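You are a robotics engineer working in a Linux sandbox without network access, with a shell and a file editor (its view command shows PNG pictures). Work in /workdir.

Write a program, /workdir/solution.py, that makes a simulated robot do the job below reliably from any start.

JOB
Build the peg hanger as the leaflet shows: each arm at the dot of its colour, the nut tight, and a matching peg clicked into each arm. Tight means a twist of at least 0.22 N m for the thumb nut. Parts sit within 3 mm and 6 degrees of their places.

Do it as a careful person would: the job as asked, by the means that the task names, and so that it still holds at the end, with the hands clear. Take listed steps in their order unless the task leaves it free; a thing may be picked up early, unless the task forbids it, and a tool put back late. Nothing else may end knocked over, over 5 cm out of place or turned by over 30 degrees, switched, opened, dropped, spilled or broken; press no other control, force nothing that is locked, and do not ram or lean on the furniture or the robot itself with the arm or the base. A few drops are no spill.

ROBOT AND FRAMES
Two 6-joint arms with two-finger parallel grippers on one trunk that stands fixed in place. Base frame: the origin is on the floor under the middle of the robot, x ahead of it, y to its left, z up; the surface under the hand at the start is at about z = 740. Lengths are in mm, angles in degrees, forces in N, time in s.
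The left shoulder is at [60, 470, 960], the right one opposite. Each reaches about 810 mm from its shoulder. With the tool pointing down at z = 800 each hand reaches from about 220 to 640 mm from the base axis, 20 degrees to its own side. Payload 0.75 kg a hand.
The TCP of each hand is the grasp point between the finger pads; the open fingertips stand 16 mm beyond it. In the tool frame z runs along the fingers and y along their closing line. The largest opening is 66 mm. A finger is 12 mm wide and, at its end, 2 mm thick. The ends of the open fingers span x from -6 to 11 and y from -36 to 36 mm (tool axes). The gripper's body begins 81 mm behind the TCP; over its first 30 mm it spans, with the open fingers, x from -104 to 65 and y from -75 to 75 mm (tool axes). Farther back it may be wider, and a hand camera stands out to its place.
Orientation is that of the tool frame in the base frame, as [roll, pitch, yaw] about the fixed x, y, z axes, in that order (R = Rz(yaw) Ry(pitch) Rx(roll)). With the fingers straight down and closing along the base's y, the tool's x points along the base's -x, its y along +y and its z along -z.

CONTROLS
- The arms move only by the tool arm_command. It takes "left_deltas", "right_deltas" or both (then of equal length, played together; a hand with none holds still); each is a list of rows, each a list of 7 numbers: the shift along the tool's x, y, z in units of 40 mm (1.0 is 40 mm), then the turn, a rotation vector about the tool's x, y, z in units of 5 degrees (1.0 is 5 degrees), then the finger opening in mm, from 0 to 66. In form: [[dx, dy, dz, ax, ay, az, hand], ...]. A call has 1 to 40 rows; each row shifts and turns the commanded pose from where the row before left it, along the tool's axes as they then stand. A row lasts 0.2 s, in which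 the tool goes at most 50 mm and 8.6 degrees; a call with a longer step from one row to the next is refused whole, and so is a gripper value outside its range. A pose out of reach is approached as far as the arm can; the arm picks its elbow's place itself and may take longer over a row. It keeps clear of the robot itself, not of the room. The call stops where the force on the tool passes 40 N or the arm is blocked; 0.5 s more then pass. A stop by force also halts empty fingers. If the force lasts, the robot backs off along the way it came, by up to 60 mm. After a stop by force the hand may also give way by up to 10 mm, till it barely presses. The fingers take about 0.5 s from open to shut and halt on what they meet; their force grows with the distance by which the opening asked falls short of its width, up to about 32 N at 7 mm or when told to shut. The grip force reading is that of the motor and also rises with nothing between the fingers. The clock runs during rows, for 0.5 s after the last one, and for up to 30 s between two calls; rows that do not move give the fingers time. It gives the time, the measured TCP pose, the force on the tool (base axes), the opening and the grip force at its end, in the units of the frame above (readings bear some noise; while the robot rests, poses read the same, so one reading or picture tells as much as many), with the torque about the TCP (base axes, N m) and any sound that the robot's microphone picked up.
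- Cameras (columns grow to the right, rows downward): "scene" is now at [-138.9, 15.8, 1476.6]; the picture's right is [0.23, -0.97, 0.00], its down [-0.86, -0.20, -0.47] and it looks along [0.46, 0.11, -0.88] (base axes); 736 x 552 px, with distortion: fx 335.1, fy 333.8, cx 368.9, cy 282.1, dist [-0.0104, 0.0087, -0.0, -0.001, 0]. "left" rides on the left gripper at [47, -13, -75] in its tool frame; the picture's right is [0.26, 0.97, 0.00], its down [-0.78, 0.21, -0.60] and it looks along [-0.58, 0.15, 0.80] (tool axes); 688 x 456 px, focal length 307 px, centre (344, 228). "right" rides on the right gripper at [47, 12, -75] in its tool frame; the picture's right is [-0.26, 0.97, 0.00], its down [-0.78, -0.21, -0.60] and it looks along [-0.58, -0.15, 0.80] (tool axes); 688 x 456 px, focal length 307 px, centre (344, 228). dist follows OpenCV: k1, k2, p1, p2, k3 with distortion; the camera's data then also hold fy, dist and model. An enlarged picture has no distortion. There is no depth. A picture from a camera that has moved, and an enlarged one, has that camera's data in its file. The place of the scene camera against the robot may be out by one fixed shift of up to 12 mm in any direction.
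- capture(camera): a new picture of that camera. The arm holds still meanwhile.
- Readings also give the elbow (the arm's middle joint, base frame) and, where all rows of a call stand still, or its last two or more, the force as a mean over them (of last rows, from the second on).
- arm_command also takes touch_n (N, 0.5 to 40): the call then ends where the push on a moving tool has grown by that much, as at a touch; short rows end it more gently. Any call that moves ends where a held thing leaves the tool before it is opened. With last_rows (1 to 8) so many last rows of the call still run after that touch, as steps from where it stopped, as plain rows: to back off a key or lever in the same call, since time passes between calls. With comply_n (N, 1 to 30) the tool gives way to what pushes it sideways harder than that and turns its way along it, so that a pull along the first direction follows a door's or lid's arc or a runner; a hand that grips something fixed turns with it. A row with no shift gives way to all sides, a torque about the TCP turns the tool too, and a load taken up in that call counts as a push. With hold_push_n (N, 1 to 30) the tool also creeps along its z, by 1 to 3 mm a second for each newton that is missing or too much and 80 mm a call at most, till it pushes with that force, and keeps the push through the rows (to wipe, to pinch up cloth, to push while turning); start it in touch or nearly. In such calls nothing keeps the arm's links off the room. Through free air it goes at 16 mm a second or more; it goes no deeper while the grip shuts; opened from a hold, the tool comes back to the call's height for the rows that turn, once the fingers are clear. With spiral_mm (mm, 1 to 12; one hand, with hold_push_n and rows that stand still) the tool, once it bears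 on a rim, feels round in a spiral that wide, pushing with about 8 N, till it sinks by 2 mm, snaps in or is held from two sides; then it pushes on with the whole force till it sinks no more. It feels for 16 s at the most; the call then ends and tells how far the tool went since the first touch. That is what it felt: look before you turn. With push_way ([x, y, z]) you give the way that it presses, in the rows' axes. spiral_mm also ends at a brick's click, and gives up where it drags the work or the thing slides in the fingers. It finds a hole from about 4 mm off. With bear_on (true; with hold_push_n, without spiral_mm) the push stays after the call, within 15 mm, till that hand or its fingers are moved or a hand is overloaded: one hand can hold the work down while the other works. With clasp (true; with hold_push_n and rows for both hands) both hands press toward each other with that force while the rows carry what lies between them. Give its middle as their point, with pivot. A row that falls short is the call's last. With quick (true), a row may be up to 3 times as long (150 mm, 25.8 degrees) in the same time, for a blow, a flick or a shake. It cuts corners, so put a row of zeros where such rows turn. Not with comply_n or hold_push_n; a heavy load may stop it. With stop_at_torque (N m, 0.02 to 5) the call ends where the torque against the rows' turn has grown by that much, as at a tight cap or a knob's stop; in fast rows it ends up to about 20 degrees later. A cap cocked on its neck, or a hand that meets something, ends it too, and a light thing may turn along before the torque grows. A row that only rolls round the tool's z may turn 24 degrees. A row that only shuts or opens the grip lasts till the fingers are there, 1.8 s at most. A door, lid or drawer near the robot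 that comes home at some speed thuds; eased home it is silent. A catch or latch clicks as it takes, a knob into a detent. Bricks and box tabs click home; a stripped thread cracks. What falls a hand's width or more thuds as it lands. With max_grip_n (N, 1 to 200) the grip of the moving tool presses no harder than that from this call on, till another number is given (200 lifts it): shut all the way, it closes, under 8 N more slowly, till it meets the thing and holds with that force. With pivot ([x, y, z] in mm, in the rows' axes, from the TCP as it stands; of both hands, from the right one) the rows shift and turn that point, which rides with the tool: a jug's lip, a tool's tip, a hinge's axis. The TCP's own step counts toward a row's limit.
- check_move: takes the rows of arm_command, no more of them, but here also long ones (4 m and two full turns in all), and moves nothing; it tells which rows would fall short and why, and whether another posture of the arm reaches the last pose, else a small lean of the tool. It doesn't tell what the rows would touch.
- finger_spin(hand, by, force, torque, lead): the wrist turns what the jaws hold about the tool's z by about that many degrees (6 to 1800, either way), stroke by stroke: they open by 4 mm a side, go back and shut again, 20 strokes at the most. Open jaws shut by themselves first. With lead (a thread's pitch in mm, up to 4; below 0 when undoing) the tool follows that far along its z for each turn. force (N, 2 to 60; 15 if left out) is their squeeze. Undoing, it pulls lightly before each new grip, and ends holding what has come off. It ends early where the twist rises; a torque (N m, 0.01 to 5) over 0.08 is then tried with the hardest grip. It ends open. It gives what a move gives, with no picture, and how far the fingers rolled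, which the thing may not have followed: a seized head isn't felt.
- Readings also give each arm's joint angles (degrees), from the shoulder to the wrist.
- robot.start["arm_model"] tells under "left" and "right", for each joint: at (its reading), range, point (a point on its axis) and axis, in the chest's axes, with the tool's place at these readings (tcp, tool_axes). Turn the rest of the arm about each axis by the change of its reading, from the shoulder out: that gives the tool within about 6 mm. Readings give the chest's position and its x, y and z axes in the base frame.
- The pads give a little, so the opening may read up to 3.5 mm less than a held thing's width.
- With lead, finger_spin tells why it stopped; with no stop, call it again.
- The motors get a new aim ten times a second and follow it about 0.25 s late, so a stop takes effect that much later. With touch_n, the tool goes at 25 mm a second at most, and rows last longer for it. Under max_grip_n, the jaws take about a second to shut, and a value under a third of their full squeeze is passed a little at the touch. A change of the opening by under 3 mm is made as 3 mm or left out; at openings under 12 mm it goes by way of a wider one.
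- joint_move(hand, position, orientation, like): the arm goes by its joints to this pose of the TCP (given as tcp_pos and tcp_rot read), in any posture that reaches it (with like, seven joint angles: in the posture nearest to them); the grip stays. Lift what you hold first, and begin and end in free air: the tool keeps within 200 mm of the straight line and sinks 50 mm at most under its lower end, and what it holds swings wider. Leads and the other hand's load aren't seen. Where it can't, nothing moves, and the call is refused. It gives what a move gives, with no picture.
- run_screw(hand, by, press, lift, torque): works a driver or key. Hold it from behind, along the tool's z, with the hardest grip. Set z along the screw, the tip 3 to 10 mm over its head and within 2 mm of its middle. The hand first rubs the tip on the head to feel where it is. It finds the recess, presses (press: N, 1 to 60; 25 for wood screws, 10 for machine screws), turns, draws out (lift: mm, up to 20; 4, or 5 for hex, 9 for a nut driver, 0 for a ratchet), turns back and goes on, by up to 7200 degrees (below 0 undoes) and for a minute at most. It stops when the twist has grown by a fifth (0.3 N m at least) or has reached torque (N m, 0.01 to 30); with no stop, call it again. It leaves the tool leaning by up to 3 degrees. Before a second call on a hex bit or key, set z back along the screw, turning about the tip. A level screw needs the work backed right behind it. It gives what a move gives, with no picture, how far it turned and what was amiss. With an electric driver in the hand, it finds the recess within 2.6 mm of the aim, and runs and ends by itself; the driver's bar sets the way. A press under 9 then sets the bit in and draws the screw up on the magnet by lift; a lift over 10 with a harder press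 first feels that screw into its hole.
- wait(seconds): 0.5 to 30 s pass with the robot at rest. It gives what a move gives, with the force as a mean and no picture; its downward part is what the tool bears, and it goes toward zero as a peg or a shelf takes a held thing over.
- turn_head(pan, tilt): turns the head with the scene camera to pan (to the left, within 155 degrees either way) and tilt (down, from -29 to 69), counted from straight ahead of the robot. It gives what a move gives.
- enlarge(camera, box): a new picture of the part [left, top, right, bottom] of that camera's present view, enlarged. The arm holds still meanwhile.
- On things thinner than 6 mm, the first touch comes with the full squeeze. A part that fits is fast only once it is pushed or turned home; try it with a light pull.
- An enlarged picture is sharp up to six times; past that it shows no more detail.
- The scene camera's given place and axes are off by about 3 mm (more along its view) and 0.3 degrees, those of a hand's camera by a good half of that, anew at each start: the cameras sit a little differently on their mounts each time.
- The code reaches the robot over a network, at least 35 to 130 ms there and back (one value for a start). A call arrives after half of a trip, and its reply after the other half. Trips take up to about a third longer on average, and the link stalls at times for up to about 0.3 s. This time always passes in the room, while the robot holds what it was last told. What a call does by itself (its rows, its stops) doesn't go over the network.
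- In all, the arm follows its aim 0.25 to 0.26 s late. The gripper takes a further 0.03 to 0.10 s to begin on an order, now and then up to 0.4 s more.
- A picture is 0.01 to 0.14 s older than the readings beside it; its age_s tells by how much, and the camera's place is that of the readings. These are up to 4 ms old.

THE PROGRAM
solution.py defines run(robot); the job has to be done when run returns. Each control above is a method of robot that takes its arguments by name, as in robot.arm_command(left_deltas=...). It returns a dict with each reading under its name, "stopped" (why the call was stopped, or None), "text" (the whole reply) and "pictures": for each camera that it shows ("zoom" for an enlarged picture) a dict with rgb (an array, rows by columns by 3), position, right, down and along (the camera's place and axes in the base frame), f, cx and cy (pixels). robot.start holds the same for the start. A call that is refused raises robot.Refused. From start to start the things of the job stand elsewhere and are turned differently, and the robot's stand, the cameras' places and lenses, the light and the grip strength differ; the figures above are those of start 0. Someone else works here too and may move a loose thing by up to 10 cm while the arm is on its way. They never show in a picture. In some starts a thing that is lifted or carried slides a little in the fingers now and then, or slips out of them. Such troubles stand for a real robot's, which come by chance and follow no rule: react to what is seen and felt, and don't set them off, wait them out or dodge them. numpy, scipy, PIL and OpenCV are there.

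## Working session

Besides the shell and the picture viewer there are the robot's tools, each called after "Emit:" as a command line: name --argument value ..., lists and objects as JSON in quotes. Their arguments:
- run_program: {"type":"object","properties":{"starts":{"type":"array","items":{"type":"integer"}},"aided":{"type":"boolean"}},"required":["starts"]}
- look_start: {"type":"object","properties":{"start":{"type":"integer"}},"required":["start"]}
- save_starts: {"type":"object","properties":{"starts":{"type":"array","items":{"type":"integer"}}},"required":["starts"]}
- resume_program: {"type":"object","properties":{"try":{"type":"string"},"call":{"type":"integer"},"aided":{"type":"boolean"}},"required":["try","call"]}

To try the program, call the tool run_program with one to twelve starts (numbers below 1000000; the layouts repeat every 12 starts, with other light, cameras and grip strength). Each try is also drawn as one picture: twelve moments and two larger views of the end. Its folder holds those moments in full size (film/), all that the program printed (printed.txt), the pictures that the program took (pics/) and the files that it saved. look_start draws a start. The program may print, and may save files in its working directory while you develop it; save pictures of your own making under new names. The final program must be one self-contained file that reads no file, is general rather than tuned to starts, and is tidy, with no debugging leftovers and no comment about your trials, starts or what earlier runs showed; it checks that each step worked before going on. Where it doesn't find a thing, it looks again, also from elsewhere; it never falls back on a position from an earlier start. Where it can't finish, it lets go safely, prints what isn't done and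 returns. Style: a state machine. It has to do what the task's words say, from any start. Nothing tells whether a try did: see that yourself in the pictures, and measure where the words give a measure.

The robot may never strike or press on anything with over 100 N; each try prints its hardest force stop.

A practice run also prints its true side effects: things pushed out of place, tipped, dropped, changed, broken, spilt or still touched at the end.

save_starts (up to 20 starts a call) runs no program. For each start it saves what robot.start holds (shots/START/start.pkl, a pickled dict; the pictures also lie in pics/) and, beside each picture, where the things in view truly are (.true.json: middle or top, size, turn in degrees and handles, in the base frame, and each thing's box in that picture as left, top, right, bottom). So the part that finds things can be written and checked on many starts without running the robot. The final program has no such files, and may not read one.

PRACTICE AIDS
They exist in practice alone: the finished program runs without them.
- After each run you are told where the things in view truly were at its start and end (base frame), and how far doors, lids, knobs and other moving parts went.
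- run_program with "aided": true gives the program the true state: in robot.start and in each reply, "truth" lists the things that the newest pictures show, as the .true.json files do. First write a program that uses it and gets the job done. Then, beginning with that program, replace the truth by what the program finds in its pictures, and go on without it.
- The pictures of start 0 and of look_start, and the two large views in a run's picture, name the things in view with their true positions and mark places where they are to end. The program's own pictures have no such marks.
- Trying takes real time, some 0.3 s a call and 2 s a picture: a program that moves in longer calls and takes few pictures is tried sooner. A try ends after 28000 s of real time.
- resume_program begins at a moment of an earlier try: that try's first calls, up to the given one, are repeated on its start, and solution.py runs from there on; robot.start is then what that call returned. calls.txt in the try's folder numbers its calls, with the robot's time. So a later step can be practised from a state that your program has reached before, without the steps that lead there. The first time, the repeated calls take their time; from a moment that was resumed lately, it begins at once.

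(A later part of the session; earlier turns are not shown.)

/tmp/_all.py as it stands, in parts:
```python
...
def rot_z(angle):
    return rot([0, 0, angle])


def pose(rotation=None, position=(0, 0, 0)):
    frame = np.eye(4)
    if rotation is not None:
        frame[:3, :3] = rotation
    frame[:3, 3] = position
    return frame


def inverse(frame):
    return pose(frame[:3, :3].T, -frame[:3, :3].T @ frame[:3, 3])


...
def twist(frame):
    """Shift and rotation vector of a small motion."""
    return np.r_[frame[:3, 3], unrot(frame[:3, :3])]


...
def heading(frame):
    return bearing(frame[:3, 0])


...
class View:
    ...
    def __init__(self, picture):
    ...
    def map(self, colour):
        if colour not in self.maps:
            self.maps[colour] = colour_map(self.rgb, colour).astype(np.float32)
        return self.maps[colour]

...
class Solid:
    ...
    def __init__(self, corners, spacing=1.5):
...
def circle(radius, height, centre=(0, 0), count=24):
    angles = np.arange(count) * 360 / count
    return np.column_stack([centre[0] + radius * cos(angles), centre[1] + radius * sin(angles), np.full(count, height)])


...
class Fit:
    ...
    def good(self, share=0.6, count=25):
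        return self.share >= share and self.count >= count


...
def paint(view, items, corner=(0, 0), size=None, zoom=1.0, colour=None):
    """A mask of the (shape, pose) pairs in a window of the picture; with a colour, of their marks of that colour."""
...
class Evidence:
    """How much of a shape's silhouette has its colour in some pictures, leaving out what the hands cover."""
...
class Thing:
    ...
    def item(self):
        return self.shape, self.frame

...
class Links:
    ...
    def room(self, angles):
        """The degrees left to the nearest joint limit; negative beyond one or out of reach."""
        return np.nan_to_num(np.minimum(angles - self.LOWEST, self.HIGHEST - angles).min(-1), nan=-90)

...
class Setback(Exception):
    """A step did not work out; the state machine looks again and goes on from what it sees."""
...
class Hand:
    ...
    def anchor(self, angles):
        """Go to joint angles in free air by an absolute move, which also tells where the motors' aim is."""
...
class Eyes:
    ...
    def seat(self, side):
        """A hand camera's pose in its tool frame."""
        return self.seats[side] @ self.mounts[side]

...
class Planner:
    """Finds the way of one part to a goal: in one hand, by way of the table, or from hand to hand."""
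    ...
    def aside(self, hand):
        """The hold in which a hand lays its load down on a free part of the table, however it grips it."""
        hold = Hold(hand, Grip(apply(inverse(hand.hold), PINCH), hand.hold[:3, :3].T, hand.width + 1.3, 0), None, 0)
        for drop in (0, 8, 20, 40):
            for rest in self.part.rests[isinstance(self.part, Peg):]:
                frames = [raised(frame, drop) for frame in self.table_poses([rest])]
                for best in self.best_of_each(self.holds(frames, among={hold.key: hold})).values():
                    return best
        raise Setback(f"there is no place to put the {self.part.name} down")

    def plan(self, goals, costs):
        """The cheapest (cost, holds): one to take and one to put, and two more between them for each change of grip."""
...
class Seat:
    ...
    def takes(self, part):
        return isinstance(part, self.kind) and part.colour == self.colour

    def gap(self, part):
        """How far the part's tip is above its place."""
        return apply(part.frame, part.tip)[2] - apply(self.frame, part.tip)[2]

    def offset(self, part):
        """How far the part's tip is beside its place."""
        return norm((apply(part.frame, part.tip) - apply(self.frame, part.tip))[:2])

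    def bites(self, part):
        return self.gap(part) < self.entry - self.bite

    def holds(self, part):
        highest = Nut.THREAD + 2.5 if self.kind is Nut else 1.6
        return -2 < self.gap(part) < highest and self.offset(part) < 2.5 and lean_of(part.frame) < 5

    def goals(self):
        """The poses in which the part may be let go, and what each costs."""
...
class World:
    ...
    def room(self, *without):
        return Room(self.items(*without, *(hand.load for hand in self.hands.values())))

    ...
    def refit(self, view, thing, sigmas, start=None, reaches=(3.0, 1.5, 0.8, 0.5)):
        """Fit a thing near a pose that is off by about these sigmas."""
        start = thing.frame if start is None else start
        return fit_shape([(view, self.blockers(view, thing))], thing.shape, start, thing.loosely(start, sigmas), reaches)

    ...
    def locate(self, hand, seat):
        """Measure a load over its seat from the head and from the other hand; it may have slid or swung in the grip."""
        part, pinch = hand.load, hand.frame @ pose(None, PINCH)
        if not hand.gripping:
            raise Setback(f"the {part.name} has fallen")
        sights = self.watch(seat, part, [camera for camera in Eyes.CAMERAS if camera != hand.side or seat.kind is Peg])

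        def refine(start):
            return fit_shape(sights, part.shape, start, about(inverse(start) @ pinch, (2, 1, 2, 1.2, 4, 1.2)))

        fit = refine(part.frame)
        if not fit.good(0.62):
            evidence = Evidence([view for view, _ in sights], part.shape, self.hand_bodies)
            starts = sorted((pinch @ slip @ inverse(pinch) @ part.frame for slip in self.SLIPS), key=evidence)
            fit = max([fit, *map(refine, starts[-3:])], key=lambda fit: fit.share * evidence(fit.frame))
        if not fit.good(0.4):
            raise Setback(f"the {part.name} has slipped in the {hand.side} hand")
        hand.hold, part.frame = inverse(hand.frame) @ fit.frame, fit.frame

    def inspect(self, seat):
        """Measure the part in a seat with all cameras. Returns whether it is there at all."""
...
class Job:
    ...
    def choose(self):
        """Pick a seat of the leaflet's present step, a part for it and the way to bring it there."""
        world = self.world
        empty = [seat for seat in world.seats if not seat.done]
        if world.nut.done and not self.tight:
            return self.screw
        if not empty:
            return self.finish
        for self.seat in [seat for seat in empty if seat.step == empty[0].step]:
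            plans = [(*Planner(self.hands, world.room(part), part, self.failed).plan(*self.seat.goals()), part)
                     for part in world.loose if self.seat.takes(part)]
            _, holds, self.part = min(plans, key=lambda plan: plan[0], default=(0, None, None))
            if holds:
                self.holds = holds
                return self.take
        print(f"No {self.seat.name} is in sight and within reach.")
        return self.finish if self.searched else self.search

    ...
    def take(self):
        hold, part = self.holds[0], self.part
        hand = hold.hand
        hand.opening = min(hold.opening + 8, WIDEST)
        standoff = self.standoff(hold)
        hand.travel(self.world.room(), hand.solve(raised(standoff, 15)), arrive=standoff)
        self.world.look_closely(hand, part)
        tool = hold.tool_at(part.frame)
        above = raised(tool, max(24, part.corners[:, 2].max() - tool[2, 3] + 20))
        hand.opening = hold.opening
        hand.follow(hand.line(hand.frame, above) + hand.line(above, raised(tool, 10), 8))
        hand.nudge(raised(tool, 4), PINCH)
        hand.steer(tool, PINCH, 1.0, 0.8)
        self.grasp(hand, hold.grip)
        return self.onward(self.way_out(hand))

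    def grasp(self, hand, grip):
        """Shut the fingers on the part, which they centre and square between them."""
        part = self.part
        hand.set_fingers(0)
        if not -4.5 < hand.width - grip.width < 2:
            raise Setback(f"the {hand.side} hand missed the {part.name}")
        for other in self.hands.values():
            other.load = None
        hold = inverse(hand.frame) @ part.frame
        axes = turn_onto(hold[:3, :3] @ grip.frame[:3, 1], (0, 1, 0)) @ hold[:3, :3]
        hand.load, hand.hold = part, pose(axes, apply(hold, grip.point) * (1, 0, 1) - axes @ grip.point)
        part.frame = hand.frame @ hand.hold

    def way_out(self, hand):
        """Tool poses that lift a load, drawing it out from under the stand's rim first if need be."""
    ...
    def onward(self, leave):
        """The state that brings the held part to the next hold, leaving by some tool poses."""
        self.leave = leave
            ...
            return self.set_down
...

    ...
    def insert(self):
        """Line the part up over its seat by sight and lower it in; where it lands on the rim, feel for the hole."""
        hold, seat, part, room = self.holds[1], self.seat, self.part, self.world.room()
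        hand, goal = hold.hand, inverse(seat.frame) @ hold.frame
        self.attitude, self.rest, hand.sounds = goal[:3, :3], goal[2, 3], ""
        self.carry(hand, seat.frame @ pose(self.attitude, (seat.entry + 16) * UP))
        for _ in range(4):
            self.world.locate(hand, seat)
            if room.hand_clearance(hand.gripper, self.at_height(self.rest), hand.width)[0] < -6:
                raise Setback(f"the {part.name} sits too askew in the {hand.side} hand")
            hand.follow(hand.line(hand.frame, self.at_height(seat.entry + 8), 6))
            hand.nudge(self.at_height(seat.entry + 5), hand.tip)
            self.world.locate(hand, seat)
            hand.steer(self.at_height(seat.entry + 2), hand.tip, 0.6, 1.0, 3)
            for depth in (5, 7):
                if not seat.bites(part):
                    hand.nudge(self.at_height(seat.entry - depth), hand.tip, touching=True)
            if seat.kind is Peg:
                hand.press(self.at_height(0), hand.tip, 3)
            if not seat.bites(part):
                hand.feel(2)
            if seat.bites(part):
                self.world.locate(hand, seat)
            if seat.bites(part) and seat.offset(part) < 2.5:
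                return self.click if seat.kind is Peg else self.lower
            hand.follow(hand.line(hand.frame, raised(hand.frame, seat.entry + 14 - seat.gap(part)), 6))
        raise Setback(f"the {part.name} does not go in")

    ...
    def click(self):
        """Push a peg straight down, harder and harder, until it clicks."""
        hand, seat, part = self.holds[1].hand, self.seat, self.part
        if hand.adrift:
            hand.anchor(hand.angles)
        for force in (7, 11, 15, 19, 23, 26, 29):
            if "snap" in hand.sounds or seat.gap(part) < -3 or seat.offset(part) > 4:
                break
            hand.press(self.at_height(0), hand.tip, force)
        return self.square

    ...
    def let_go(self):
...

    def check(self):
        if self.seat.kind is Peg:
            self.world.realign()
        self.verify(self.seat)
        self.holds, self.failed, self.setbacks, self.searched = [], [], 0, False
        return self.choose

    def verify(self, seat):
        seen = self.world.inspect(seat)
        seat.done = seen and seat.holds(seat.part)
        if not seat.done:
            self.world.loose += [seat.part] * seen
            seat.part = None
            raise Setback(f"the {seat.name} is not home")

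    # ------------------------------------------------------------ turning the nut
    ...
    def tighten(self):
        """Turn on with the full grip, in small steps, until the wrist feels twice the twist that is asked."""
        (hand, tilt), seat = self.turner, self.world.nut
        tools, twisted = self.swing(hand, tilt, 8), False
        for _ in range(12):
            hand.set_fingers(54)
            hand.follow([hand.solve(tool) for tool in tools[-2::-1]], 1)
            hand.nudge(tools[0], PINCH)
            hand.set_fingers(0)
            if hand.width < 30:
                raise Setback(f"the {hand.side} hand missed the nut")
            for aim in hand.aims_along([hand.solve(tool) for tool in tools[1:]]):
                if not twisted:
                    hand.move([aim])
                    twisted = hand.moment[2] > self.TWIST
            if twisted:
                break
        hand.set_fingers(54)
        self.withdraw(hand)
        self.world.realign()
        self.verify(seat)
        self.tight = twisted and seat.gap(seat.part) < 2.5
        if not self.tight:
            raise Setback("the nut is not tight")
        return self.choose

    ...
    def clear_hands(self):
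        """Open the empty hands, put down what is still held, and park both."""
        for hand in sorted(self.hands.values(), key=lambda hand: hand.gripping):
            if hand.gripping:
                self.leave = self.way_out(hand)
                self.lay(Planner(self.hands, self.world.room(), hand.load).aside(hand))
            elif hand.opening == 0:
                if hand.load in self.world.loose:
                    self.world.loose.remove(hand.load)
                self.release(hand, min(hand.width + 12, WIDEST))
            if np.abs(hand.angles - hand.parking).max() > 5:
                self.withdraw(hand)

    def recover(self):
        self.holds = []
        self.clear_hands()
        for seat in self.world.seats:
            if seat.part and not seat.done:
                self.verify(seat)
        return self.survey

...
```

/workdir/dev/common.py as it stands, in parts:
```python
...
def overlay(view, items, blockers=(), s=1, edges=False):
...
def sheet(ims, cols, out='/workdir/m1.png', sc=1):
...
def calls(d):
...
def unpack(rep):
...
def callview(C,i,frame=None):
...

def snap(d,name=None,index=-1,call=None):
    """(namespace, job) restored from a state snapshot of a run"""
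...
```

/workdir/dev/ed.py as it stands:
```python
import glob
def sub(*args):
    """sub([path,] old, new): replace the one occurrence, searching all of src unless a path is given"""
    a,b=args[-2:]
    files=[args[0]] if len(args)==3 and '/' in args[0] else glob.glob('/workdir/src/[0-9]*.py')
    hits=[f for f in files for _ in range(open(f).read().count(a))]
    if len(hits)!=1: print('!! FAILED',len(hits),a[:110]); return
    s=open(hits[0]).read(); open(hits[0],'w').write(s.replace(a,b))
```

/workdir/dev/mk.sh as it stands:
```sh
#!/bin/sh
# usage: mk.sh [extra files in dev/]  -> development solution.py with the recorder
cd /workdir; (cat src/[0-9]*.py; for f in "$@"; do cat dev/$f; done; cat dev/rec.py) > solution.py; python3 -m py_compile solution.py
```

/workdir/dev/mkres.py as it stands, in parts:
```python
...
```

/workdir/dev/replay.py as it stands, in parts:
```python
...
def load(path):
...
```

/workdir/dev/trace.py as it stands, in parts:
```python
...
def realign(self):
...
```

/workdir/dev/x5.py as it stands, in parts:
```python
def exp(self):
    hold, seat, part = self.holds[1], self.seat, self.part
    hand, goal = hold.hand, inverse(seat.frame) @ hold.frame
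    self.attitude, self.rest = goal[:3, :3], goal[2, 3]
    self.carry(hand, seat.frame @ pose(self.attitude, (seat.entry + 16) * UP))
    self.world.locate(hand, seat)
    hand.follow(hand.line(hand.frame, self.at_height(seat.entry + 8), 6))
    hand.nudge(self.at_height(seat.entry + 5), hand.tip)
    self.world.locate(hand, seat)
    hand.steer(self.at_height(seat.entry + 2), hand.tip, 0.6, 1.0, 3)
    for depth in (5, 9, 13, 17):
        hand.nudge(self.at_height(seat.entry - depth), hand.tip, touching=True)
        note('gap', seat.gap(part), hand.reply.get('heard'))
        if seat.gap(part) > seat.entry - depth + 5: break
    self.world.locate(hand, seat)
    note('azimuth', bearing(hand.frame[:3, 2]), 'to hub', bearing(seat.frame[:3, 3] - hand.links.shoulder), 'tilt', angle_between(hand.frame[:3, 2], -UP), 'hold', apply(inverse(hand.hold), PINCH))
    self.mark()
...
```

View /workdir/m1.png

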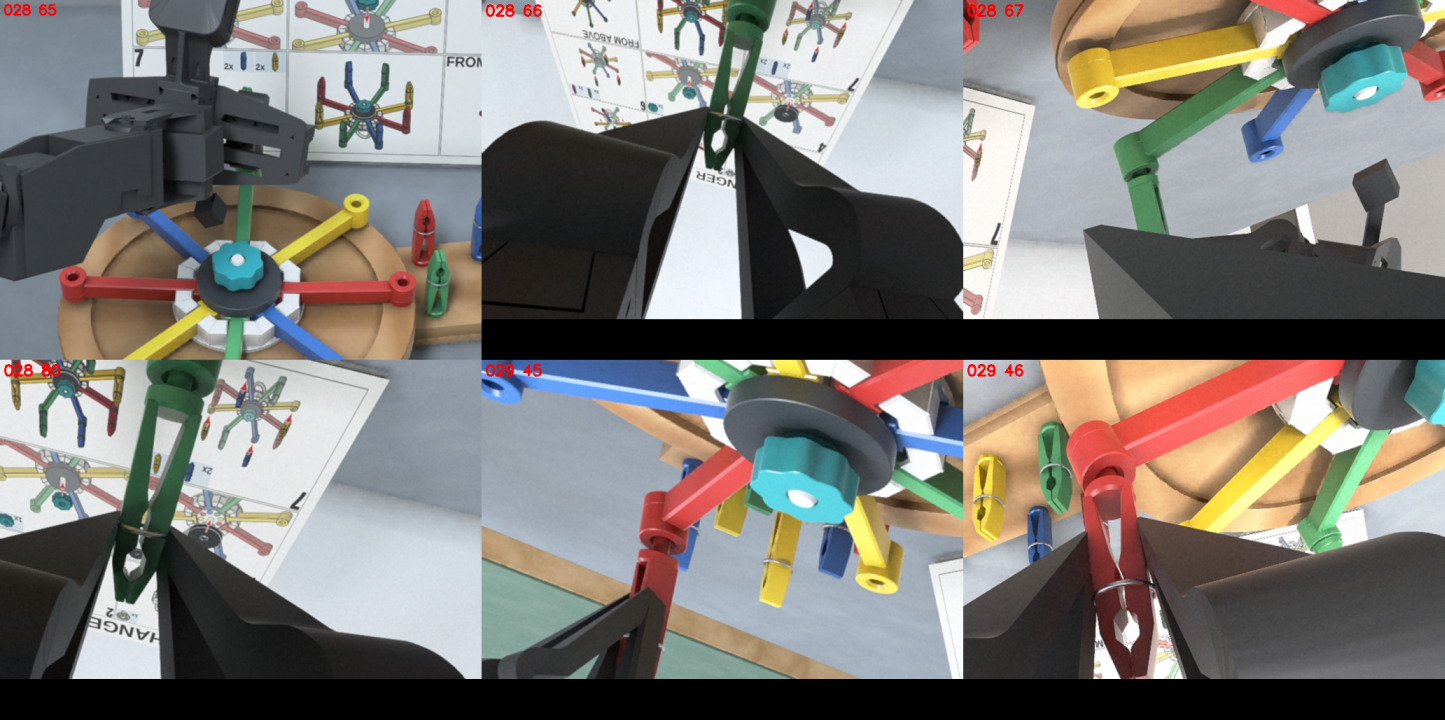

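```bash
cd /workdir && sed -n 100,344p src/10_vision.py
```

```text
    def distance(self, points):
        """A lower bound of each point's distance from the body; negative inside."""
        return (points @ self.planes[:, :3].T + self.planes[:, 3]).max(-1)


def circle(radius, height, centre=(0, 0), count=24):
    angles = np.arange(count) * 360 / count
    return np.column_stack([centre[0] + radius * cos(angles), centre[1] + radius * sin(angles), np.full(count, height)])


def lathe(profile, centre=(0, 0), count=24):
    """A round body through the given (radius, height) pairs."""
    return Solid(np.vstack([circle(radius, height, centre, count) for radius, height in profile]))


def box(xs, ys, zs, bevel=0.0):
    """A box whose top and bottom edges are bevelled."""
    corners = np.array(list(itertools.product(xs, ys, zs)), float)
    inward = np.sign(corners.mean(0) - corners) * bevel
    return Solid(np.vstack([corners + inward * keep for keep in ([0, 0, 1], [1, 1, 0])]))


def skin(solids, spacing):
    """Points spread over the surface of some bodies."""
    points = []
    for triangle in np.vstack([solid.triangles for solid in solids]):
        count = int(np.linalg.norm(triangle - np.roll(triangle, 1, 0), axis=1).max() / spacing) + 1
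        first, second = np.triu_indices(count + 1)
        points.append(np.column_stack([first, second - first, count - second]) @ triangle / count)
    points = np.vstack([solid.corners for solid in solids] + points)
    return points[np.unique(np.round(points / spacing), axis=0, return_index=True)[1]]


class Mark:
    """A closed level outline on a shape: a patch of a colour, or (colour None) any step in brightness."""

    def __init__(self, points, colour):
        self.points, self.colour = points, colour
        self.tangents = unit(np.roll(points, -1, 0) - np.roll(points, 1, 0))
        self.outward = np.cross(self.tangents, UP)


class Shape:
    """Convex bodies of one colour (None: their outline is not looked for) and the marks on them."""

    def __init__(self, solids, colour=None, marks=()):
        self.solids, self.colour, self.marks = solids, colour, list(marks)
        self.corners = np.vstack([solid.corners for solid in solids])
        self.middle = (self.corners.min(0) + self.corners.max(0)) / 2
        self.radius = np.linalg.norm(self.corners - self.middle, axis=1).max()

    def hides(self, eye, points, depth=1.0):
        hidden = np.zeros(len(points), bool)
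        near = np.linalg.norm(np.cross(unit(points - eye), self.middle - eye), axis=1) < self.radius
        if near.any():
            hidden[near] = np.any([solid.entry(eye, points[near]) < depth for solid in self.solids], 0)
        return hidden

    def distance(self, points):
        return np.min([solid.distance(points) for solid in self.solids], 0)

    def outlines(self, eye):
        """The visible outlines, each as points, tangents, outward directions and the colour inside."""
        found = []
        if self.colour:
            edges = np.vstack([solid.edges for solid in self.solids])
            sight = edges[:, 0] - eye
            edges = edges[(edges[:, 2] * sight).sum(1) * (edges[:, 3] * sight).sum(1) < 0]
            outward = unit(np.cross(edges[:, 1], edges[:, 0] - eye))
            outward *= np.sign((outward * (edges[:, 2] + edges[:, 3])).sum(1))[:, None]
            free = ~(self.hides(eye, edges[:, 0] + 0.15 * outward, 1e9) | self.hides(eye, edges[:, 0] + 0.7 * outward, 1e9))
            found.append((edges[free, 0], edges[free, 1], outward[free], self.colour))
        for mark in self.marks:
            if eye[2] > mark.points[0, 2]:
                free = ~self.hides(eye, mark.points + 0.4 * mark.outward + 0.15 * UP)
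                found.append((mark.points[free], mark.tangents[free], mark.outward[free], mark.colour))
        return found


def covered(view, points, blockers, depth=1.0):
    """Which base-frame points lie behind (with a large depth: or in front of) one of the (shape, pose) pairs."""
    hidden = np.zeros(len(points), bool)
    for shape, frame in blockers:
        into = inverse(frame)
        hidden |= shape.hides(apply(into, view.eye), apply(into, points), depth)
    return hidden


# ---------------------------------------------------------------- fitting a shape to a picture

def find_edges(view, pixels, normals, colour, reach):
    """Search along each normal for the edge; returns its offset in pixels and whether there was one."""
    half = 4
    steps = np.arange(-reach - half, reach + half + 1)
    track = pixels[:, None] + normals[:, None] * steps[None, :, None]
    rgb = sample(view.rgb, track)
    middle = np.arange(half, len(steps) - half)
    if colour in HUES:
        value = sample(view.map(colour), track)
        strength = sum(value[:, middle - k] - value[:, middle + k] for k in (1, 2, 3)) / 3
    else:
        grey = np.log(rgb.sum(-1) + 40)
        brighter = sum(grey[:, middle + k] - grey[:, middle - k] for k in (1, 2))
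        strength = np.minimum(1.8 * brighter if colour == "dark" else 2.5 * np.abs(brighter), 1.5)
    best = np.argmax(strength * (1 - 0.4 * np.abs(steps[middle]) / reach), 1)
    rows = np.arange(len(pixels))
    found = strength[rows, best] > (0.55 if colour else 0.3)
    at = middle[best]
    for _ in range(2):
        window = rgb[rows[:, None], at[:, None] + np.arange(-3, 4)]
        contrast = window[:, 0] - window[:, -1]
        share = ((window - window[:, -1:]) * contrast[:, None]).sum(-1) / np.maximum((contrast ** 2).sum(-1), 1)[:, None]
        offset = steps[at] - 3.5 + np.clip(share, -0.2, 1.2).sum(1)
        at = np.clip(np.round(offset - steps[0]).astype(int), 3, len(steps) - 4)
    return offset, found & view.inside(pixels + normals * offset[:, None])


def visible_outlines(view, shape, frame, blockers):
    """The outlines that the picture should show: points, their pixels, pixel normals and lengths, and the colour."""
    for points, tangents, outward, colour in shape.outlines(apply(inverse(frame), view.eye)):
        placed = apply(frame, points)
        pixels = view.pixels(placed)
        keep = view.inside(pixels, 5) & ((placed - view.eye) @ view.frame[:3, 2] > 10)
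        alike = [item for item in blockers if colour and item[0].colour == colour]
        keep &= ~covered(view, placed, blockers) & ~covered(view, apply(frame, points + 1.5 * outward), alike, 1e9)
        if keep.any():
            points, pixels = points[keep], pixels[keep]
            along = view.pixels(apply(frame, points + 0.1 * tangents[keep])) - pixels
            normals = unit(np.column_stack([along[:, 1], -along[:, 0]]))
            outer = view.pixels(apply(frame, points + 0.1 * outward[keep])) - pixels
            normals *= np.sign((normals * outer).sum(1))[:, None]
            yield points, pixels, normals, np.linalg.norm(along, axis=1), colour


class Matches:
    """The points of a shape's outlines for which a picture shows an edge within `reach` millimetres."""

    def __init__(self, view, blockers, shape, frame, reach):
        self.view, self.scale = view, view.scale(apply(frame, shape.middle))
        self.noise, self.reach = 0.35 + 0.05 * self.scale, int(np.clip(reach * self.scale, 3, 45))
        rows, self.expected = [np.zeros((0, 8))], 0.0
        for points, pixels, normals, lengths, colour in visible_outlines(view, shape, frame, blockers):
            offsets, found = find_edges(view, pixels, normals, colour, self.reach)
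            rows.append(np.column_stack([points, pixels + normals * offsets[:, None], normals, lengths / self.scale])[found])
            self.expected += lengths.sum() / self.scale
        self.points, self.targets, self.normals, lengths = np.split(np.vstack(rows), [3, 5, 7], axis=1)
        self.lengths = lengths[:, 0]

    def misses(self, frame):
        return ((self.view.pixels(apply(frame, self.points)) - self.targets) * self.normals).sum(1)

    def equations(self, frame, narrowing):
        """The normal equations for a step of the pose; far edges count less as `narrowing` goes from 0 to 1."""
        miss, width = self.misses(frame), max(self.reach / 2 / 4 ** narrowing, self.noise)
        slopes = np.column_stack([(self.misses(frame @ untwist(step)) - miss) * 100 for step in np.eye(6) * 0.01])
        independent = min(len(miss), 30) * self.lengths / self.lengths.sum()
        weights = independent / self.noise ** 2 / (1 + (miss / (1.5 * width)) ** 2) ** 2
        return slopes.T @ (slopes * weights[:, None]), slopes.T @ (weights * miss)

    def agreeing(self, frame):
        return self.lengths[np.abs(self.misses(frame)) < 2 * self.noise + 0.1 * self.scale]


class Fit:
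    """A fitted pose, its covariance, and how much of the expected outline agrees with it."""

    def __init__(self, frame, covariance, agreeing=(), expected=0.0):
        self.frame, self.covariance, self.agreeing, self.expected = frame, covariance, agreeing, expected
        self.share, self.count = np.sum(agreeing) / max(expected, 1e-6), len(agreeing)

    def good(self, share=0.6, count=25):
        return self.share >= share and self.count >= count


def fit_shape(sights, shape, start, spread, reaches=(3.0, 1.5, 0.8, 0.5)):
    """Refine a pose until the shape's outlines lie on the edges in some (view, blockers) pairs.

    `spread` is the uncertainty of the starting pose, as six sigmas or a covariance in the shape's axes;
    `reaches` are the search distances of the rounds in millimetres.
    """
    spread = np.asarray(spread, float)
    stiffness = np.linalg.inv(spread) if spread.ndim == 2 else np.diag(spread ** -2.0)
    frame = start
    for reach in reaches:
        matches = [Matches(view, blockers, shape, frame, reach) for view, blockers in sights]
        useful = [match for match in matches if len(match.points) >= 8]
        expected = sum(match.expected for match in matches)
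        if not useful:
            return Fit(start, np.linalg.inv(stiffness), (), expected)
        for narrowing in np.linspace(0, 1, 5):
            squares, pulls = zip(*(match.equations(frame, narrowing) for match in useful))
            information = sum(squares) + stiffness
            frame = frame @ untwist(-np.linalg.solve(information, sum(pulls) + stiffness @ twist(inverse(start) @ frame)))
    return Fit(frame, np.linalg.inv(information), np.concatenate([match.agreeing(frame) for match in useful]), expected)


def paint(view, items, corner=(0, 0), size=None, zoom=1.0, colour=None):
    """A mask of the (shape, pose) pairs in a window of the picture; with a colour, of their marks of that colour."""
    mask = np.zeros((view.height, view.width) if size is None else (size[1], size[0]), np.float32)
    for shape, frame in items:
        patches = [mark.points for mark in shape.marks if mark.colour == colour] if colour else []
        for points in patches or [solid.corners for solid in shape.solids]:
            points = apply(frame, points)
            if ((points - view.eye) @ view.frame[:3, 2]).max() > 3:
                pixels = np.clip((view.pixels(points) - corner) * zoom, -3e4, 3e4)
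                cv2.fillConvexPoly(mask, cv2.convexHull((pixels * 16).round().astype(np.int32)), 1, shift=4)
    return mask


class Evidence:
    """How much of a shape's silhouette has its colour in some pictures, leaving out what the hands cover."""

    def __init__(self, views, shape, hands):
        self.shape, self.layers = shape, []
        for view in views:
            size = (view.width // 4, view.height // 4)
            layer = cv2.resize(view.map(shape.colour) - 0.4, size, interpolation=cv2.INTER_AREA)
            self.layers.append((view, size, layer * (1 - paint(view, hands(view), size=size, zoom=0.25))))

    def __call__(self, frame):
        return sum((paint(view, [(self.shape, frame)], size=size, zoom=0.25) * layer).sum()
                   for view, size, layer in self.layers)


def slide_search(view, shape, frame, reach, blockers=()):
    """Slide a shape across the picture by up to `reach` millimetres to where its colours are; gives pose and score."""
    middle = apply(frame, shape.middle)
    scale = view.scale(middle)
    zoom = min(1.0, 1.6 / scale)
    pixels = np.clip(view.pixels(apply(frame, shape.corners)), -100, np.array([view.width, view.height]) + 100)
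    radius = int(reach * scale * zoom) + 1
    corner, size = pixels.min(0) - 4 / zoom, (np.ptp(pixels, axis=0) * zoom).astype(int) + 9
    wide_corner, wide_size = corner - radius / zoom, size + 2 * radius
    warp = np.column_stack([np.eye(2) * zoom, -wide_corner * zoom])
    seen = 1 - paint(view, blockers, wide_corner, wide_size, zoom)
    score, area = 0, 1.0
    for colour in [shape.colour] if shape.colour else {mark.colour for mark in shape.marks}:
        mask = paint(view, [(shape, frame)], corner, size, zoom, colour)
        evidence = cv2.warpAffine(view.map(colour) - 0.35, warp, tuple(wide_size.tolist())) * seen
        score = score + cv2.matchTemplate(evidence, 1.5 * mask - 0.5 * cv2.dilate(mask, np.ones((7, 7))), cv2.TM_CCORR)
        area += mask.sum()
    steps = np.arange(-radius, radius + 1)
    _, best, _, place = cv2.minMaxLoc(score / area - 0.03 * (steps[:, None] ** 2 + steps ** 2) / radius ** 2)
    ray = view.rays(view.pixels(middle) + (np.array(place) - radius) / zoom)
    return shifted(frame, view.eye + unit(ray) * norm(middle - view.eye) - middle), best
```

```bash
cd /workdir && sed -n 1,72p src/10_vision.py; cd dev; sed -n '/^def calls/,/^def scatter/p' common.py | head -50; cat rp.py | head -40
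```

```text
# ---------------------------------------------------------------- pictures

def ramp(value, low, high):
    return np.clip((value - low) / (high - low), 0, 1)


def colour_map(rgb, colour):
    """How surely each pixel has the named colour, from 0 to 1."""
    hsv = cv2.cvtColor(rgb, cv2.COLOR_RGB2HSV)
    hue, saturation, value = hsv[..., 0], hsv[..., 1], hsv[..., 2]
    if colour == "dark":
        return ramp(value / np.percentile(value[::4, ::4], 65), 0.7, 0.56) * ramp(saturation, 0.4, 0.3)
    low, high, least = HUES[colour]
    off_centre = np.abs(wrap(hue - (low + high) / 2)) - (high - low) / 2
    if colour == "yellow":
        saturation = saturation * np.minimum(hue, 60) / 60
    return ramp(off_centre, 3, -3) * ramp(saturation, least - 0.05, least + 0.05) * ramp(saturation * value, 10, 18)


HUES = {"red": (-18, 15, 0.33), "yellow": (39, 72, 0.345), "green": (82, 162, 0.26),
        "teal": (166, 198, 0.33), "blue": (202, 242, 0.32)}


class View:
    """A picture with its pinhole camera; `frame` is the camera's pose in the base frame."""

    def __init__(self, picture):
        self.rgb = cv2.GaussianBlur(picture["rgb"].astype(np.float32), (0, 0), 0.7)
        self.height, self.width = self.rgb.shape[:2]
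        self.focal = np.array([picture["f"], picture.get("fy", picture["f"])], float)
        self.centre = np.array([picture["cx"], picture["cy"]], float) - 0.5
        axes = np.column_stack([picture["right"], picture["down"], picture["along"]])
        self.frame = pose(Rotation.from_matrix(axes).as_matrix(), picture["position"])
        self.maps = {}

    def map(self, colour):
        if colour not in self.maps:
            self.maps[colour] = colour_map(self.rgb, colour).astype(np.float32)
        return self.maps[colour]

    def pixels(self, points):
        local = apply(inverse(self.frame), points)
        return self.centre + self.focal * local[..., :2] / np.maximum(local[..., 2:], 1)

    def rays(self, pixels):
        flat = (np.asarray(pixels, float) - self.centre) / self.focal
        return np.concatenate([flat, np.ones_like(flat[..., :1])], -1) @ self.frame[:3, :3].T

    def on_plane(self, pixels, height):
        rays = self.rays(pixels)
        return self.eye + rays * (height - self.eye[2]) / np.minimum(rays[..., 2:], -1e-3)

    def inside(self, pixels, border=3):
        return np.all((pixels > border) & (pixels < np.array([self.width, self.height]) - 1 - border), -1)

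    def scale(self, point):
        """Pixels per millimetre at a point."""
        return self.focal[0] / max((point - self.eye) @ self.frame[:3, 2], 20)

    @property
    def eye(self):
        return self.frame[:3, 3]


def sample(image, pixels):
    pixels = pixels.astype(np.float32)
    return cv2.remap(image, pixels[..., 0], pixels[..., 1], cv2.INTER_LINEAR, borderMode=cv2.BORDER_REPLICATE)


# ---------------------------------------------------------------- shapes

def calls(d):
    if isinstance(d,int): d=glob.glob('/workdir/runs/%03d_*'%d)[0]
    return pickle.load(open(d+'/calls.pkl','rb'))
def unpack(rep):
    rep=dict(rep)
    if rep.get('pictures'): rep['pictures']={k:dict(p,rgb=cv2.imdecode(p['rgb'],1)) for k,p in rep['pictures'].items()}
    return rep
def callview(C,i,frame=None):
    v=View(list(unpack(C[i][2])['pictures'].values())[0])
    if frame is not None: v.frame=frame
    return v

def snap(d,name=None,index=-1,call=None):
    """(namespace, job) restored from a state snapshot of a run"""
    from replay import Replay, load
    d=glob.glob('/workdir/runs/'+d+'*')[0]; L=[l for l in pickle.load(open(d+'/log.pkl','rb')) if l['kind']=='state' and (name is None or l['name']==name) and (call is None or l['call']<=call)]
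    ns=load('/workdir/solution.py'); R=Replay(d); ns['REC']=R; l=L[index]; R.calls=[0]*(l['call']+1)
    return ns, ns['restore'](l['data']), l
def scatter(series, title='', size=(420,330)):
# usage: rp.py RUN : replay solution.py against a recorded try, to catch plain errors
from replay import *
ns=load('/workdir/solution.py')
try: ns['run'](Replay(glob.glob('/workdir/runs/'+sys.argv[1]+'*')[0]))
except Done: pass
```

```bash
cd /workdir/dev && python3 - <<'EOF'
from common import *
C=calls(29); v=callview(C,33); print(v.rgb.shape)
im=v.rgb.astype(np.uint8)[:,:,::-1].copy(); m=(v.map('red')*255).astype(np.uint8)
g=(255*(im/255.)**0.5).astype(np.uint8)
L=pickle.load(open(glob.glob('/workdir/runs/029*')[0]+'/log.pkl','rb'))
f=[l for l in L if l['kind']=='fit' and l['call']==33 and l['n']==132][0]
for p in f['pixels']: cv2.circle(g,tuple(int(x) for x in p*16),10,(255,255,0),-1,cv2.LINE_AA,4)
sheet([a[:,150:380] for a in (im,cv2.cvtColor(m,cv2.COLOR_GRAY2BGR),g)],3,sc=2)
print(v.rgb[300,215:290:4].round())
EOF
```

```text
(456, 688, 3)
[[ 32.  31.  29.]
 [ 31.  30.  30.]
 [ 50.  38.  38.]
 [ 44.  33.  33.]
 [ 41.  29.  29.]
 [ 40.  27.  26.]
 [ 93.  76.  75.]
 [ 70.  36.  35.]
 [ 68.  34.  34.]
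 [ 71.  35.  36.]
 [ 68.  31.  32.]
 [ 75.  47.  47.]
 [ 91.  74.  71.]
 [ 97.  82.  81.]
 [100.  84.  80.]
 [228. 225. 223.]
 [138. 122. 121.]
 [120.  94.  90.]
 [ 76.  34.  32.]]
```

View /workdir/m1.png

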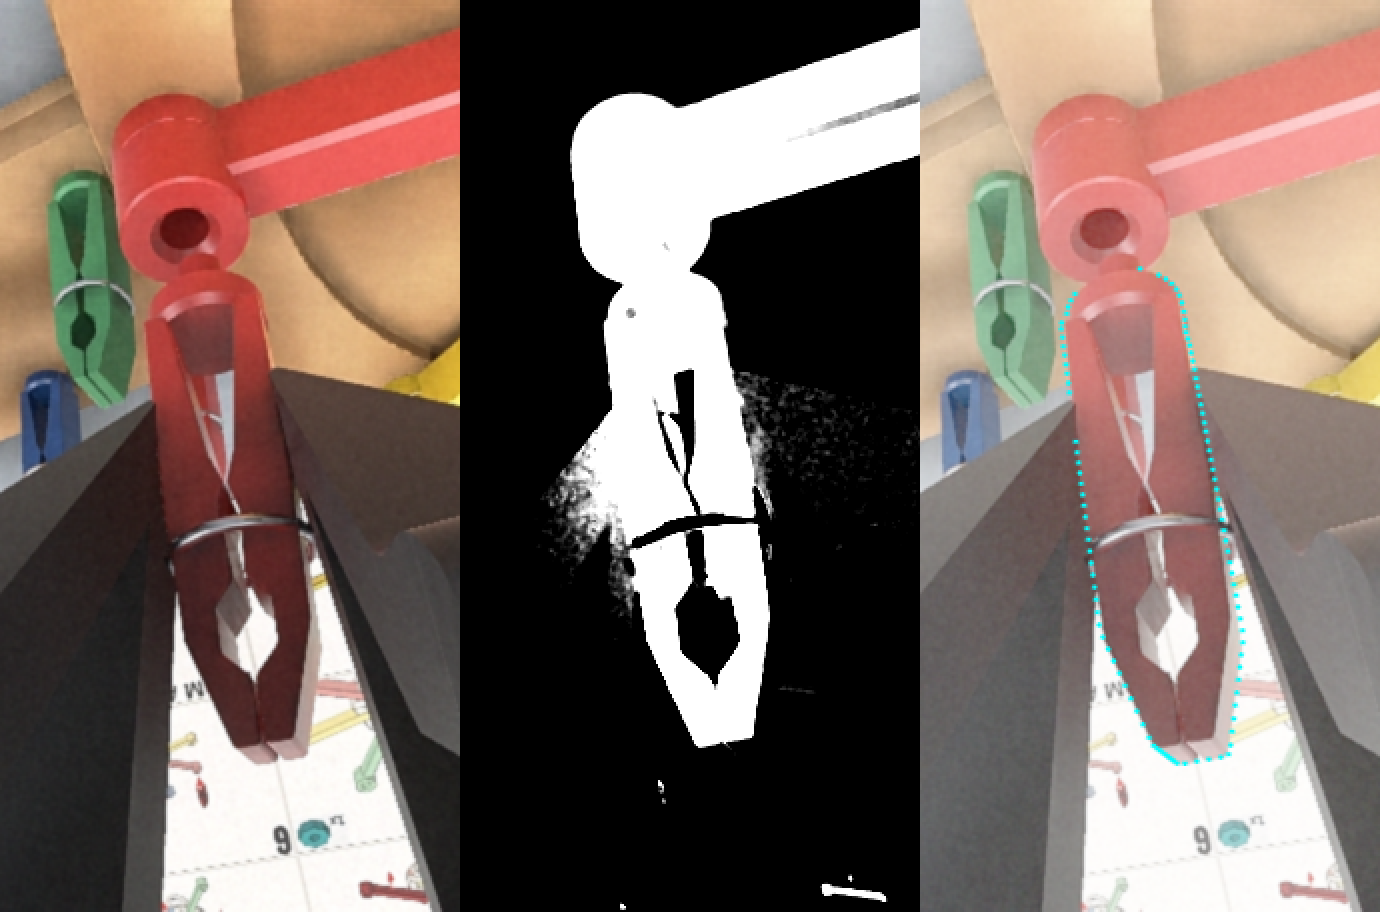

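```bash
cd /workdir/dev && cat > e9.py <<'EOF'
from ed import sub
sub('''    def holds(self, part):
        highest''','''    def plugged(self, part):
        """Whether a peg's pin is in this socket. It sticks there: pulling the peg would lift the hanger."""
        return self.kind is Peg and self.bites(part) and self.offset(part) < 7

    def holds(self, part):
        highest''')
sub('''    def __init__(self, views, shape, hands):
        self.shape, self.layers = shape, []
        for view in views:
            size = (view.width // 4, view.height // 4)
            layer = cv2.resize(view.map(shape.colour) - 0.4, size, interpolation=cv2.INTER_AREA)
            self.layers.append((view, size, layer * (1 - paint(view, hands(view), size=size, zoom=0.25))))
''','''    def __init__(self, sights, shape):
        self.shape, self.layers = shape, []
        for view, blockers in sights:
            size = (view.width // 4, view.height // 4)
            layer = cv2.resize(view.map(shape.colour) - 0.4, size, interpolation=cv2.INTER_AREA)
            unclear = [item for item in blockers if item[0].colour in ("dark", shape.colour)]
            self.layers.append((view, size, layer * (1 - paint(view, unclear, size=size, zoom=0.25))))
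''')
sub('in some pictures, leaving out what the hands cover."""','in some pictures, leaving out the hands and look-alikes."""')
sub('''        if not fit.good(0.62):
            evidence = Evidence([view for view, _ in sights], part.shape, self.hand_bodies)
            starts = sorted((pinch @ slip @ inverse(pinch) @ part.frame for slip in self.SLIPS), key=evidence)
            fit = max([fit, *map(refine, starts[-3:])], key=lambda fit: fit.share * evidence(fit.frame))
        if not fit.good(0.4):
''','''        if not fit.good(0.62) and not seat.plugged(part):
            evidence = Evidence(sights, part.shape)
            starts = sorted((pinch @ slip @ inverse(pinch) @ part.frame for slip in self.SLIPS), key=evidence)
            slipped = max(map(refine, starts[-3:]), key=lambda fit: fit.share * evidence(fit.frame))
            if slipped.share * evidence(slipped.frame) > 1.15 * fit.share * evidence(fit.frame):
                fit = slipped
        if not fit.good(0.36):
''')
sub('''            if seat.bites(part):
                self.world.locate(hand, seat)
            if seat.bites(part) and seat.offset(part) < 2.5:
                return self.click if seat.kind is Peg else self.lower
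''','''            if seat.plugged(part):
                return self.click
            if seat.bites(part):
                self.world.locate(hand, seat)
            if seat.bites(part) and seat.offset(part) < 2.5:
                return self.click if seat.kind is Peg else self.lower
''')
sub('''        if hand.adrift:
            hand.anchor(hand.angles)
        for force in (7, 11, 15, 19, 23, 26, 29):
            if "snap" in hand.sounds or seat.gap(part) < -3 or seat.offset(part) > 4:
''','''        self.attitude = rot_z(heading(part.frame) - heading(seat.frame))
        if hand.adrift:
            hand.anchor(hand.angles)
        for force in (7, 11, 15, 19, 23, 26, 29):
            if "snap" in hand.sounds or seat.gap(part) < -4 or not seat.plugged(part):
''')
sub('''        self.grasp(hand, hold.grip)
        return self.onward(self.way_out(hand))
''','''        self.grasp(hand, hold.grip)
        if self.seat.part is part:
            self.seat.part = None
            self.world.loose.append(part)
        if self.seat.plugged(part):
            self.holds = [hold, hold]
            return self.click
        return self.onward(self.way_out(hand))
''')
sub('''            plans = [(*Planner(self.hands, world.room(part), part, self.failed).plan(*self.seat.goals()), part)
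                     for part in world.loose if self.seat.takes(part)]
''','''            parts = [self.seat.part] if self.seat.part else filter(self.seat.takes, world.loose)
            plans = [(*Planner(self.hands, world.room(part), part, self.failed).plan(*self.seat.goals()), part)
                     for part in parts]
''')
sub('''        self.verify(self.seat)
        self.holds, self.failed''','''        if not self.verify(self.seat):
            raise Setback(f"the {self.seat.name} is not home")
        self.holds, self.failed''')
sub('''        seen = self.world.inspect(seat)
        seat.done = seen and seat.holds(seat.part)
        if not seat.done:
            self.world.loose += [seat.part] * seen
            seat.part = None
            raise Setback(f"the {seat.name} is not home")
''','''        """Whether a seat's part is home. One that is not there at all is struck off."""
        if not self.world.inspect(seat):
            seat.part = None
        seat.done = seat.part is not None and seat.holds(seat.part)
        return seat.done
''')
sub('''        self.verify(seat)
        self.tight = twisted and seat.gap(seat.part) < 2.5
''','''        self.tight = self.verify(seat) and twisted and seat.gap(seat.part) < 2.5
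''')
sub('''            if hand.gripping:
                self.leave''','''            if hand.gripping and self.seat.plugged(hand.load):
                self.let_go()
            elif hand.gripping:
                self.leave''')
sub('''        self.holds = []
        self.clear_hands()
''','''        self.clear_hands()
        self.holds = []
''')
sub('for rest in self.part.rests[isinstance(self.part, Peg):]:','for rest in self.part.rests:')
sub('self.attitude, self.rest, hand.sounds = goal[:3, :3], goal[2, 3], ""','self.attitude, self.rest = goal[:3, :3], goal[2, 3]')
sub('''        hand.load, hand.hold = part, pose(axes''','''        hand.load, hand.sounds = part, ""
        hand.hold = pose(axes''')
EOF
python3 e9.py; cd ..; sh dev/mk.sh trace.py; cd dev; cat > w3.py <<'EOF'
from common import *
ns,job,l=snap('029','check',0); C=calls(29); W=job.world
L=pickle.load(open(glob.glob('/workdir/runs/029*')[0]+'/log.pkl','rb'))
v=job.eyes.view('scene',unpack(C[12][2])['pictures']['zoom'])
job.eyes.zoom=lambda *a: v
arms=[s for s in W.seats if s.kind is ns['Arm']]
im0=overlay(v,[s.part.item for s in arms])
for s in arms: print(s.name, twist(inverse(s.frame)@s.part.frame))
W.realign()
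for s in arms: print(s.name, twist(inverse(s.frame)@s.part.frame), W.refit(v,s.part,W.PLAY).share)
sheet([im0,overlay(v,[s.part.item for s in arms])],2)
EOF
python3 w3.py | grep -v fit
```

```text
green arm [-0.82  0.11 -0.1   1.19  0.26 -0.48]
red arm [-0.13 -1.26 -0.12  0.54  0.21 -0.37]
red arm [ 0.72  0.72  0.07 -1.4   0.33 -5.74]
green arm [ 1.28 -2.21 -0.13 -0.02  0.07 -0.76]
yellow arm [ 0.02 -0.63 -0.16  1.04  0.15 -0.81]
blue arm [-0.16  0.38  0.06 -0.93  0.31 -4.09]
blue arm [ 0.24 -2.15 -0.1   0.09  0.16  0.38]
yellow arm [ 1.34 -0.02  0.01 -0.16  0.1  -5.5 ]
[11 0s 1r]    realigned [0.13 0.53 5.12 0.83 0.99 3.02 0.45 4.48]
green arm [-0.69  0.36 -0.1   1.2   0.26 -0.64] 0.9693644355888014
red arm [-0.64 -0.73 -0.13  0.56  0.19 -0.67] 0.944529284358867
red arm [ 1.09  1.68  0.07 -1.41  0.3  -3.17] 0.9823656487908421
green arm [ 1.77 -1.29 -0.14 -0.03  0.08 -0.92] 0.9196525719859932
yellow arm [-0.86 -0.01 -0.16  1.05  0.13 -0.92] 0.987297831445974
blue arm [-0.23  1.94  0.06 -0.94  0.3  -3.18] 0.9618932398276631
blue arm [ 0.04 -1.48 -0.11  0.1   0.16  0.21] 0.9864373579430016
yellow arm [ 2.1   0.78  0.01 -0.16  0.07 -3.27] 0.9346661946566915
```

View /workdir/m1.png

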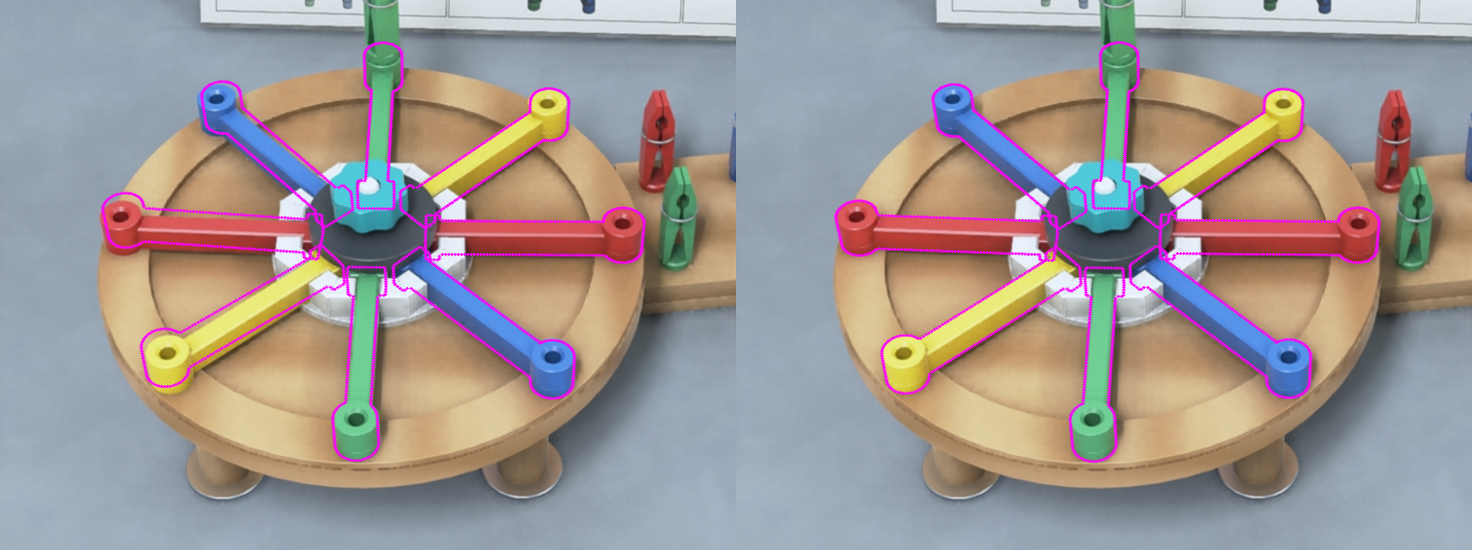

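```bash
cd /workdir && cat > dev/x12.py <<'EOF'

_N = [0]
def STOP(job, name):
    _N[0] += name == 'recover'
    return _N[0] >= 2
EOF
python3 dev/mkres.py 029_start0 15 choose x12.py
```

```text
029_start0 resume with call 481 choose
```

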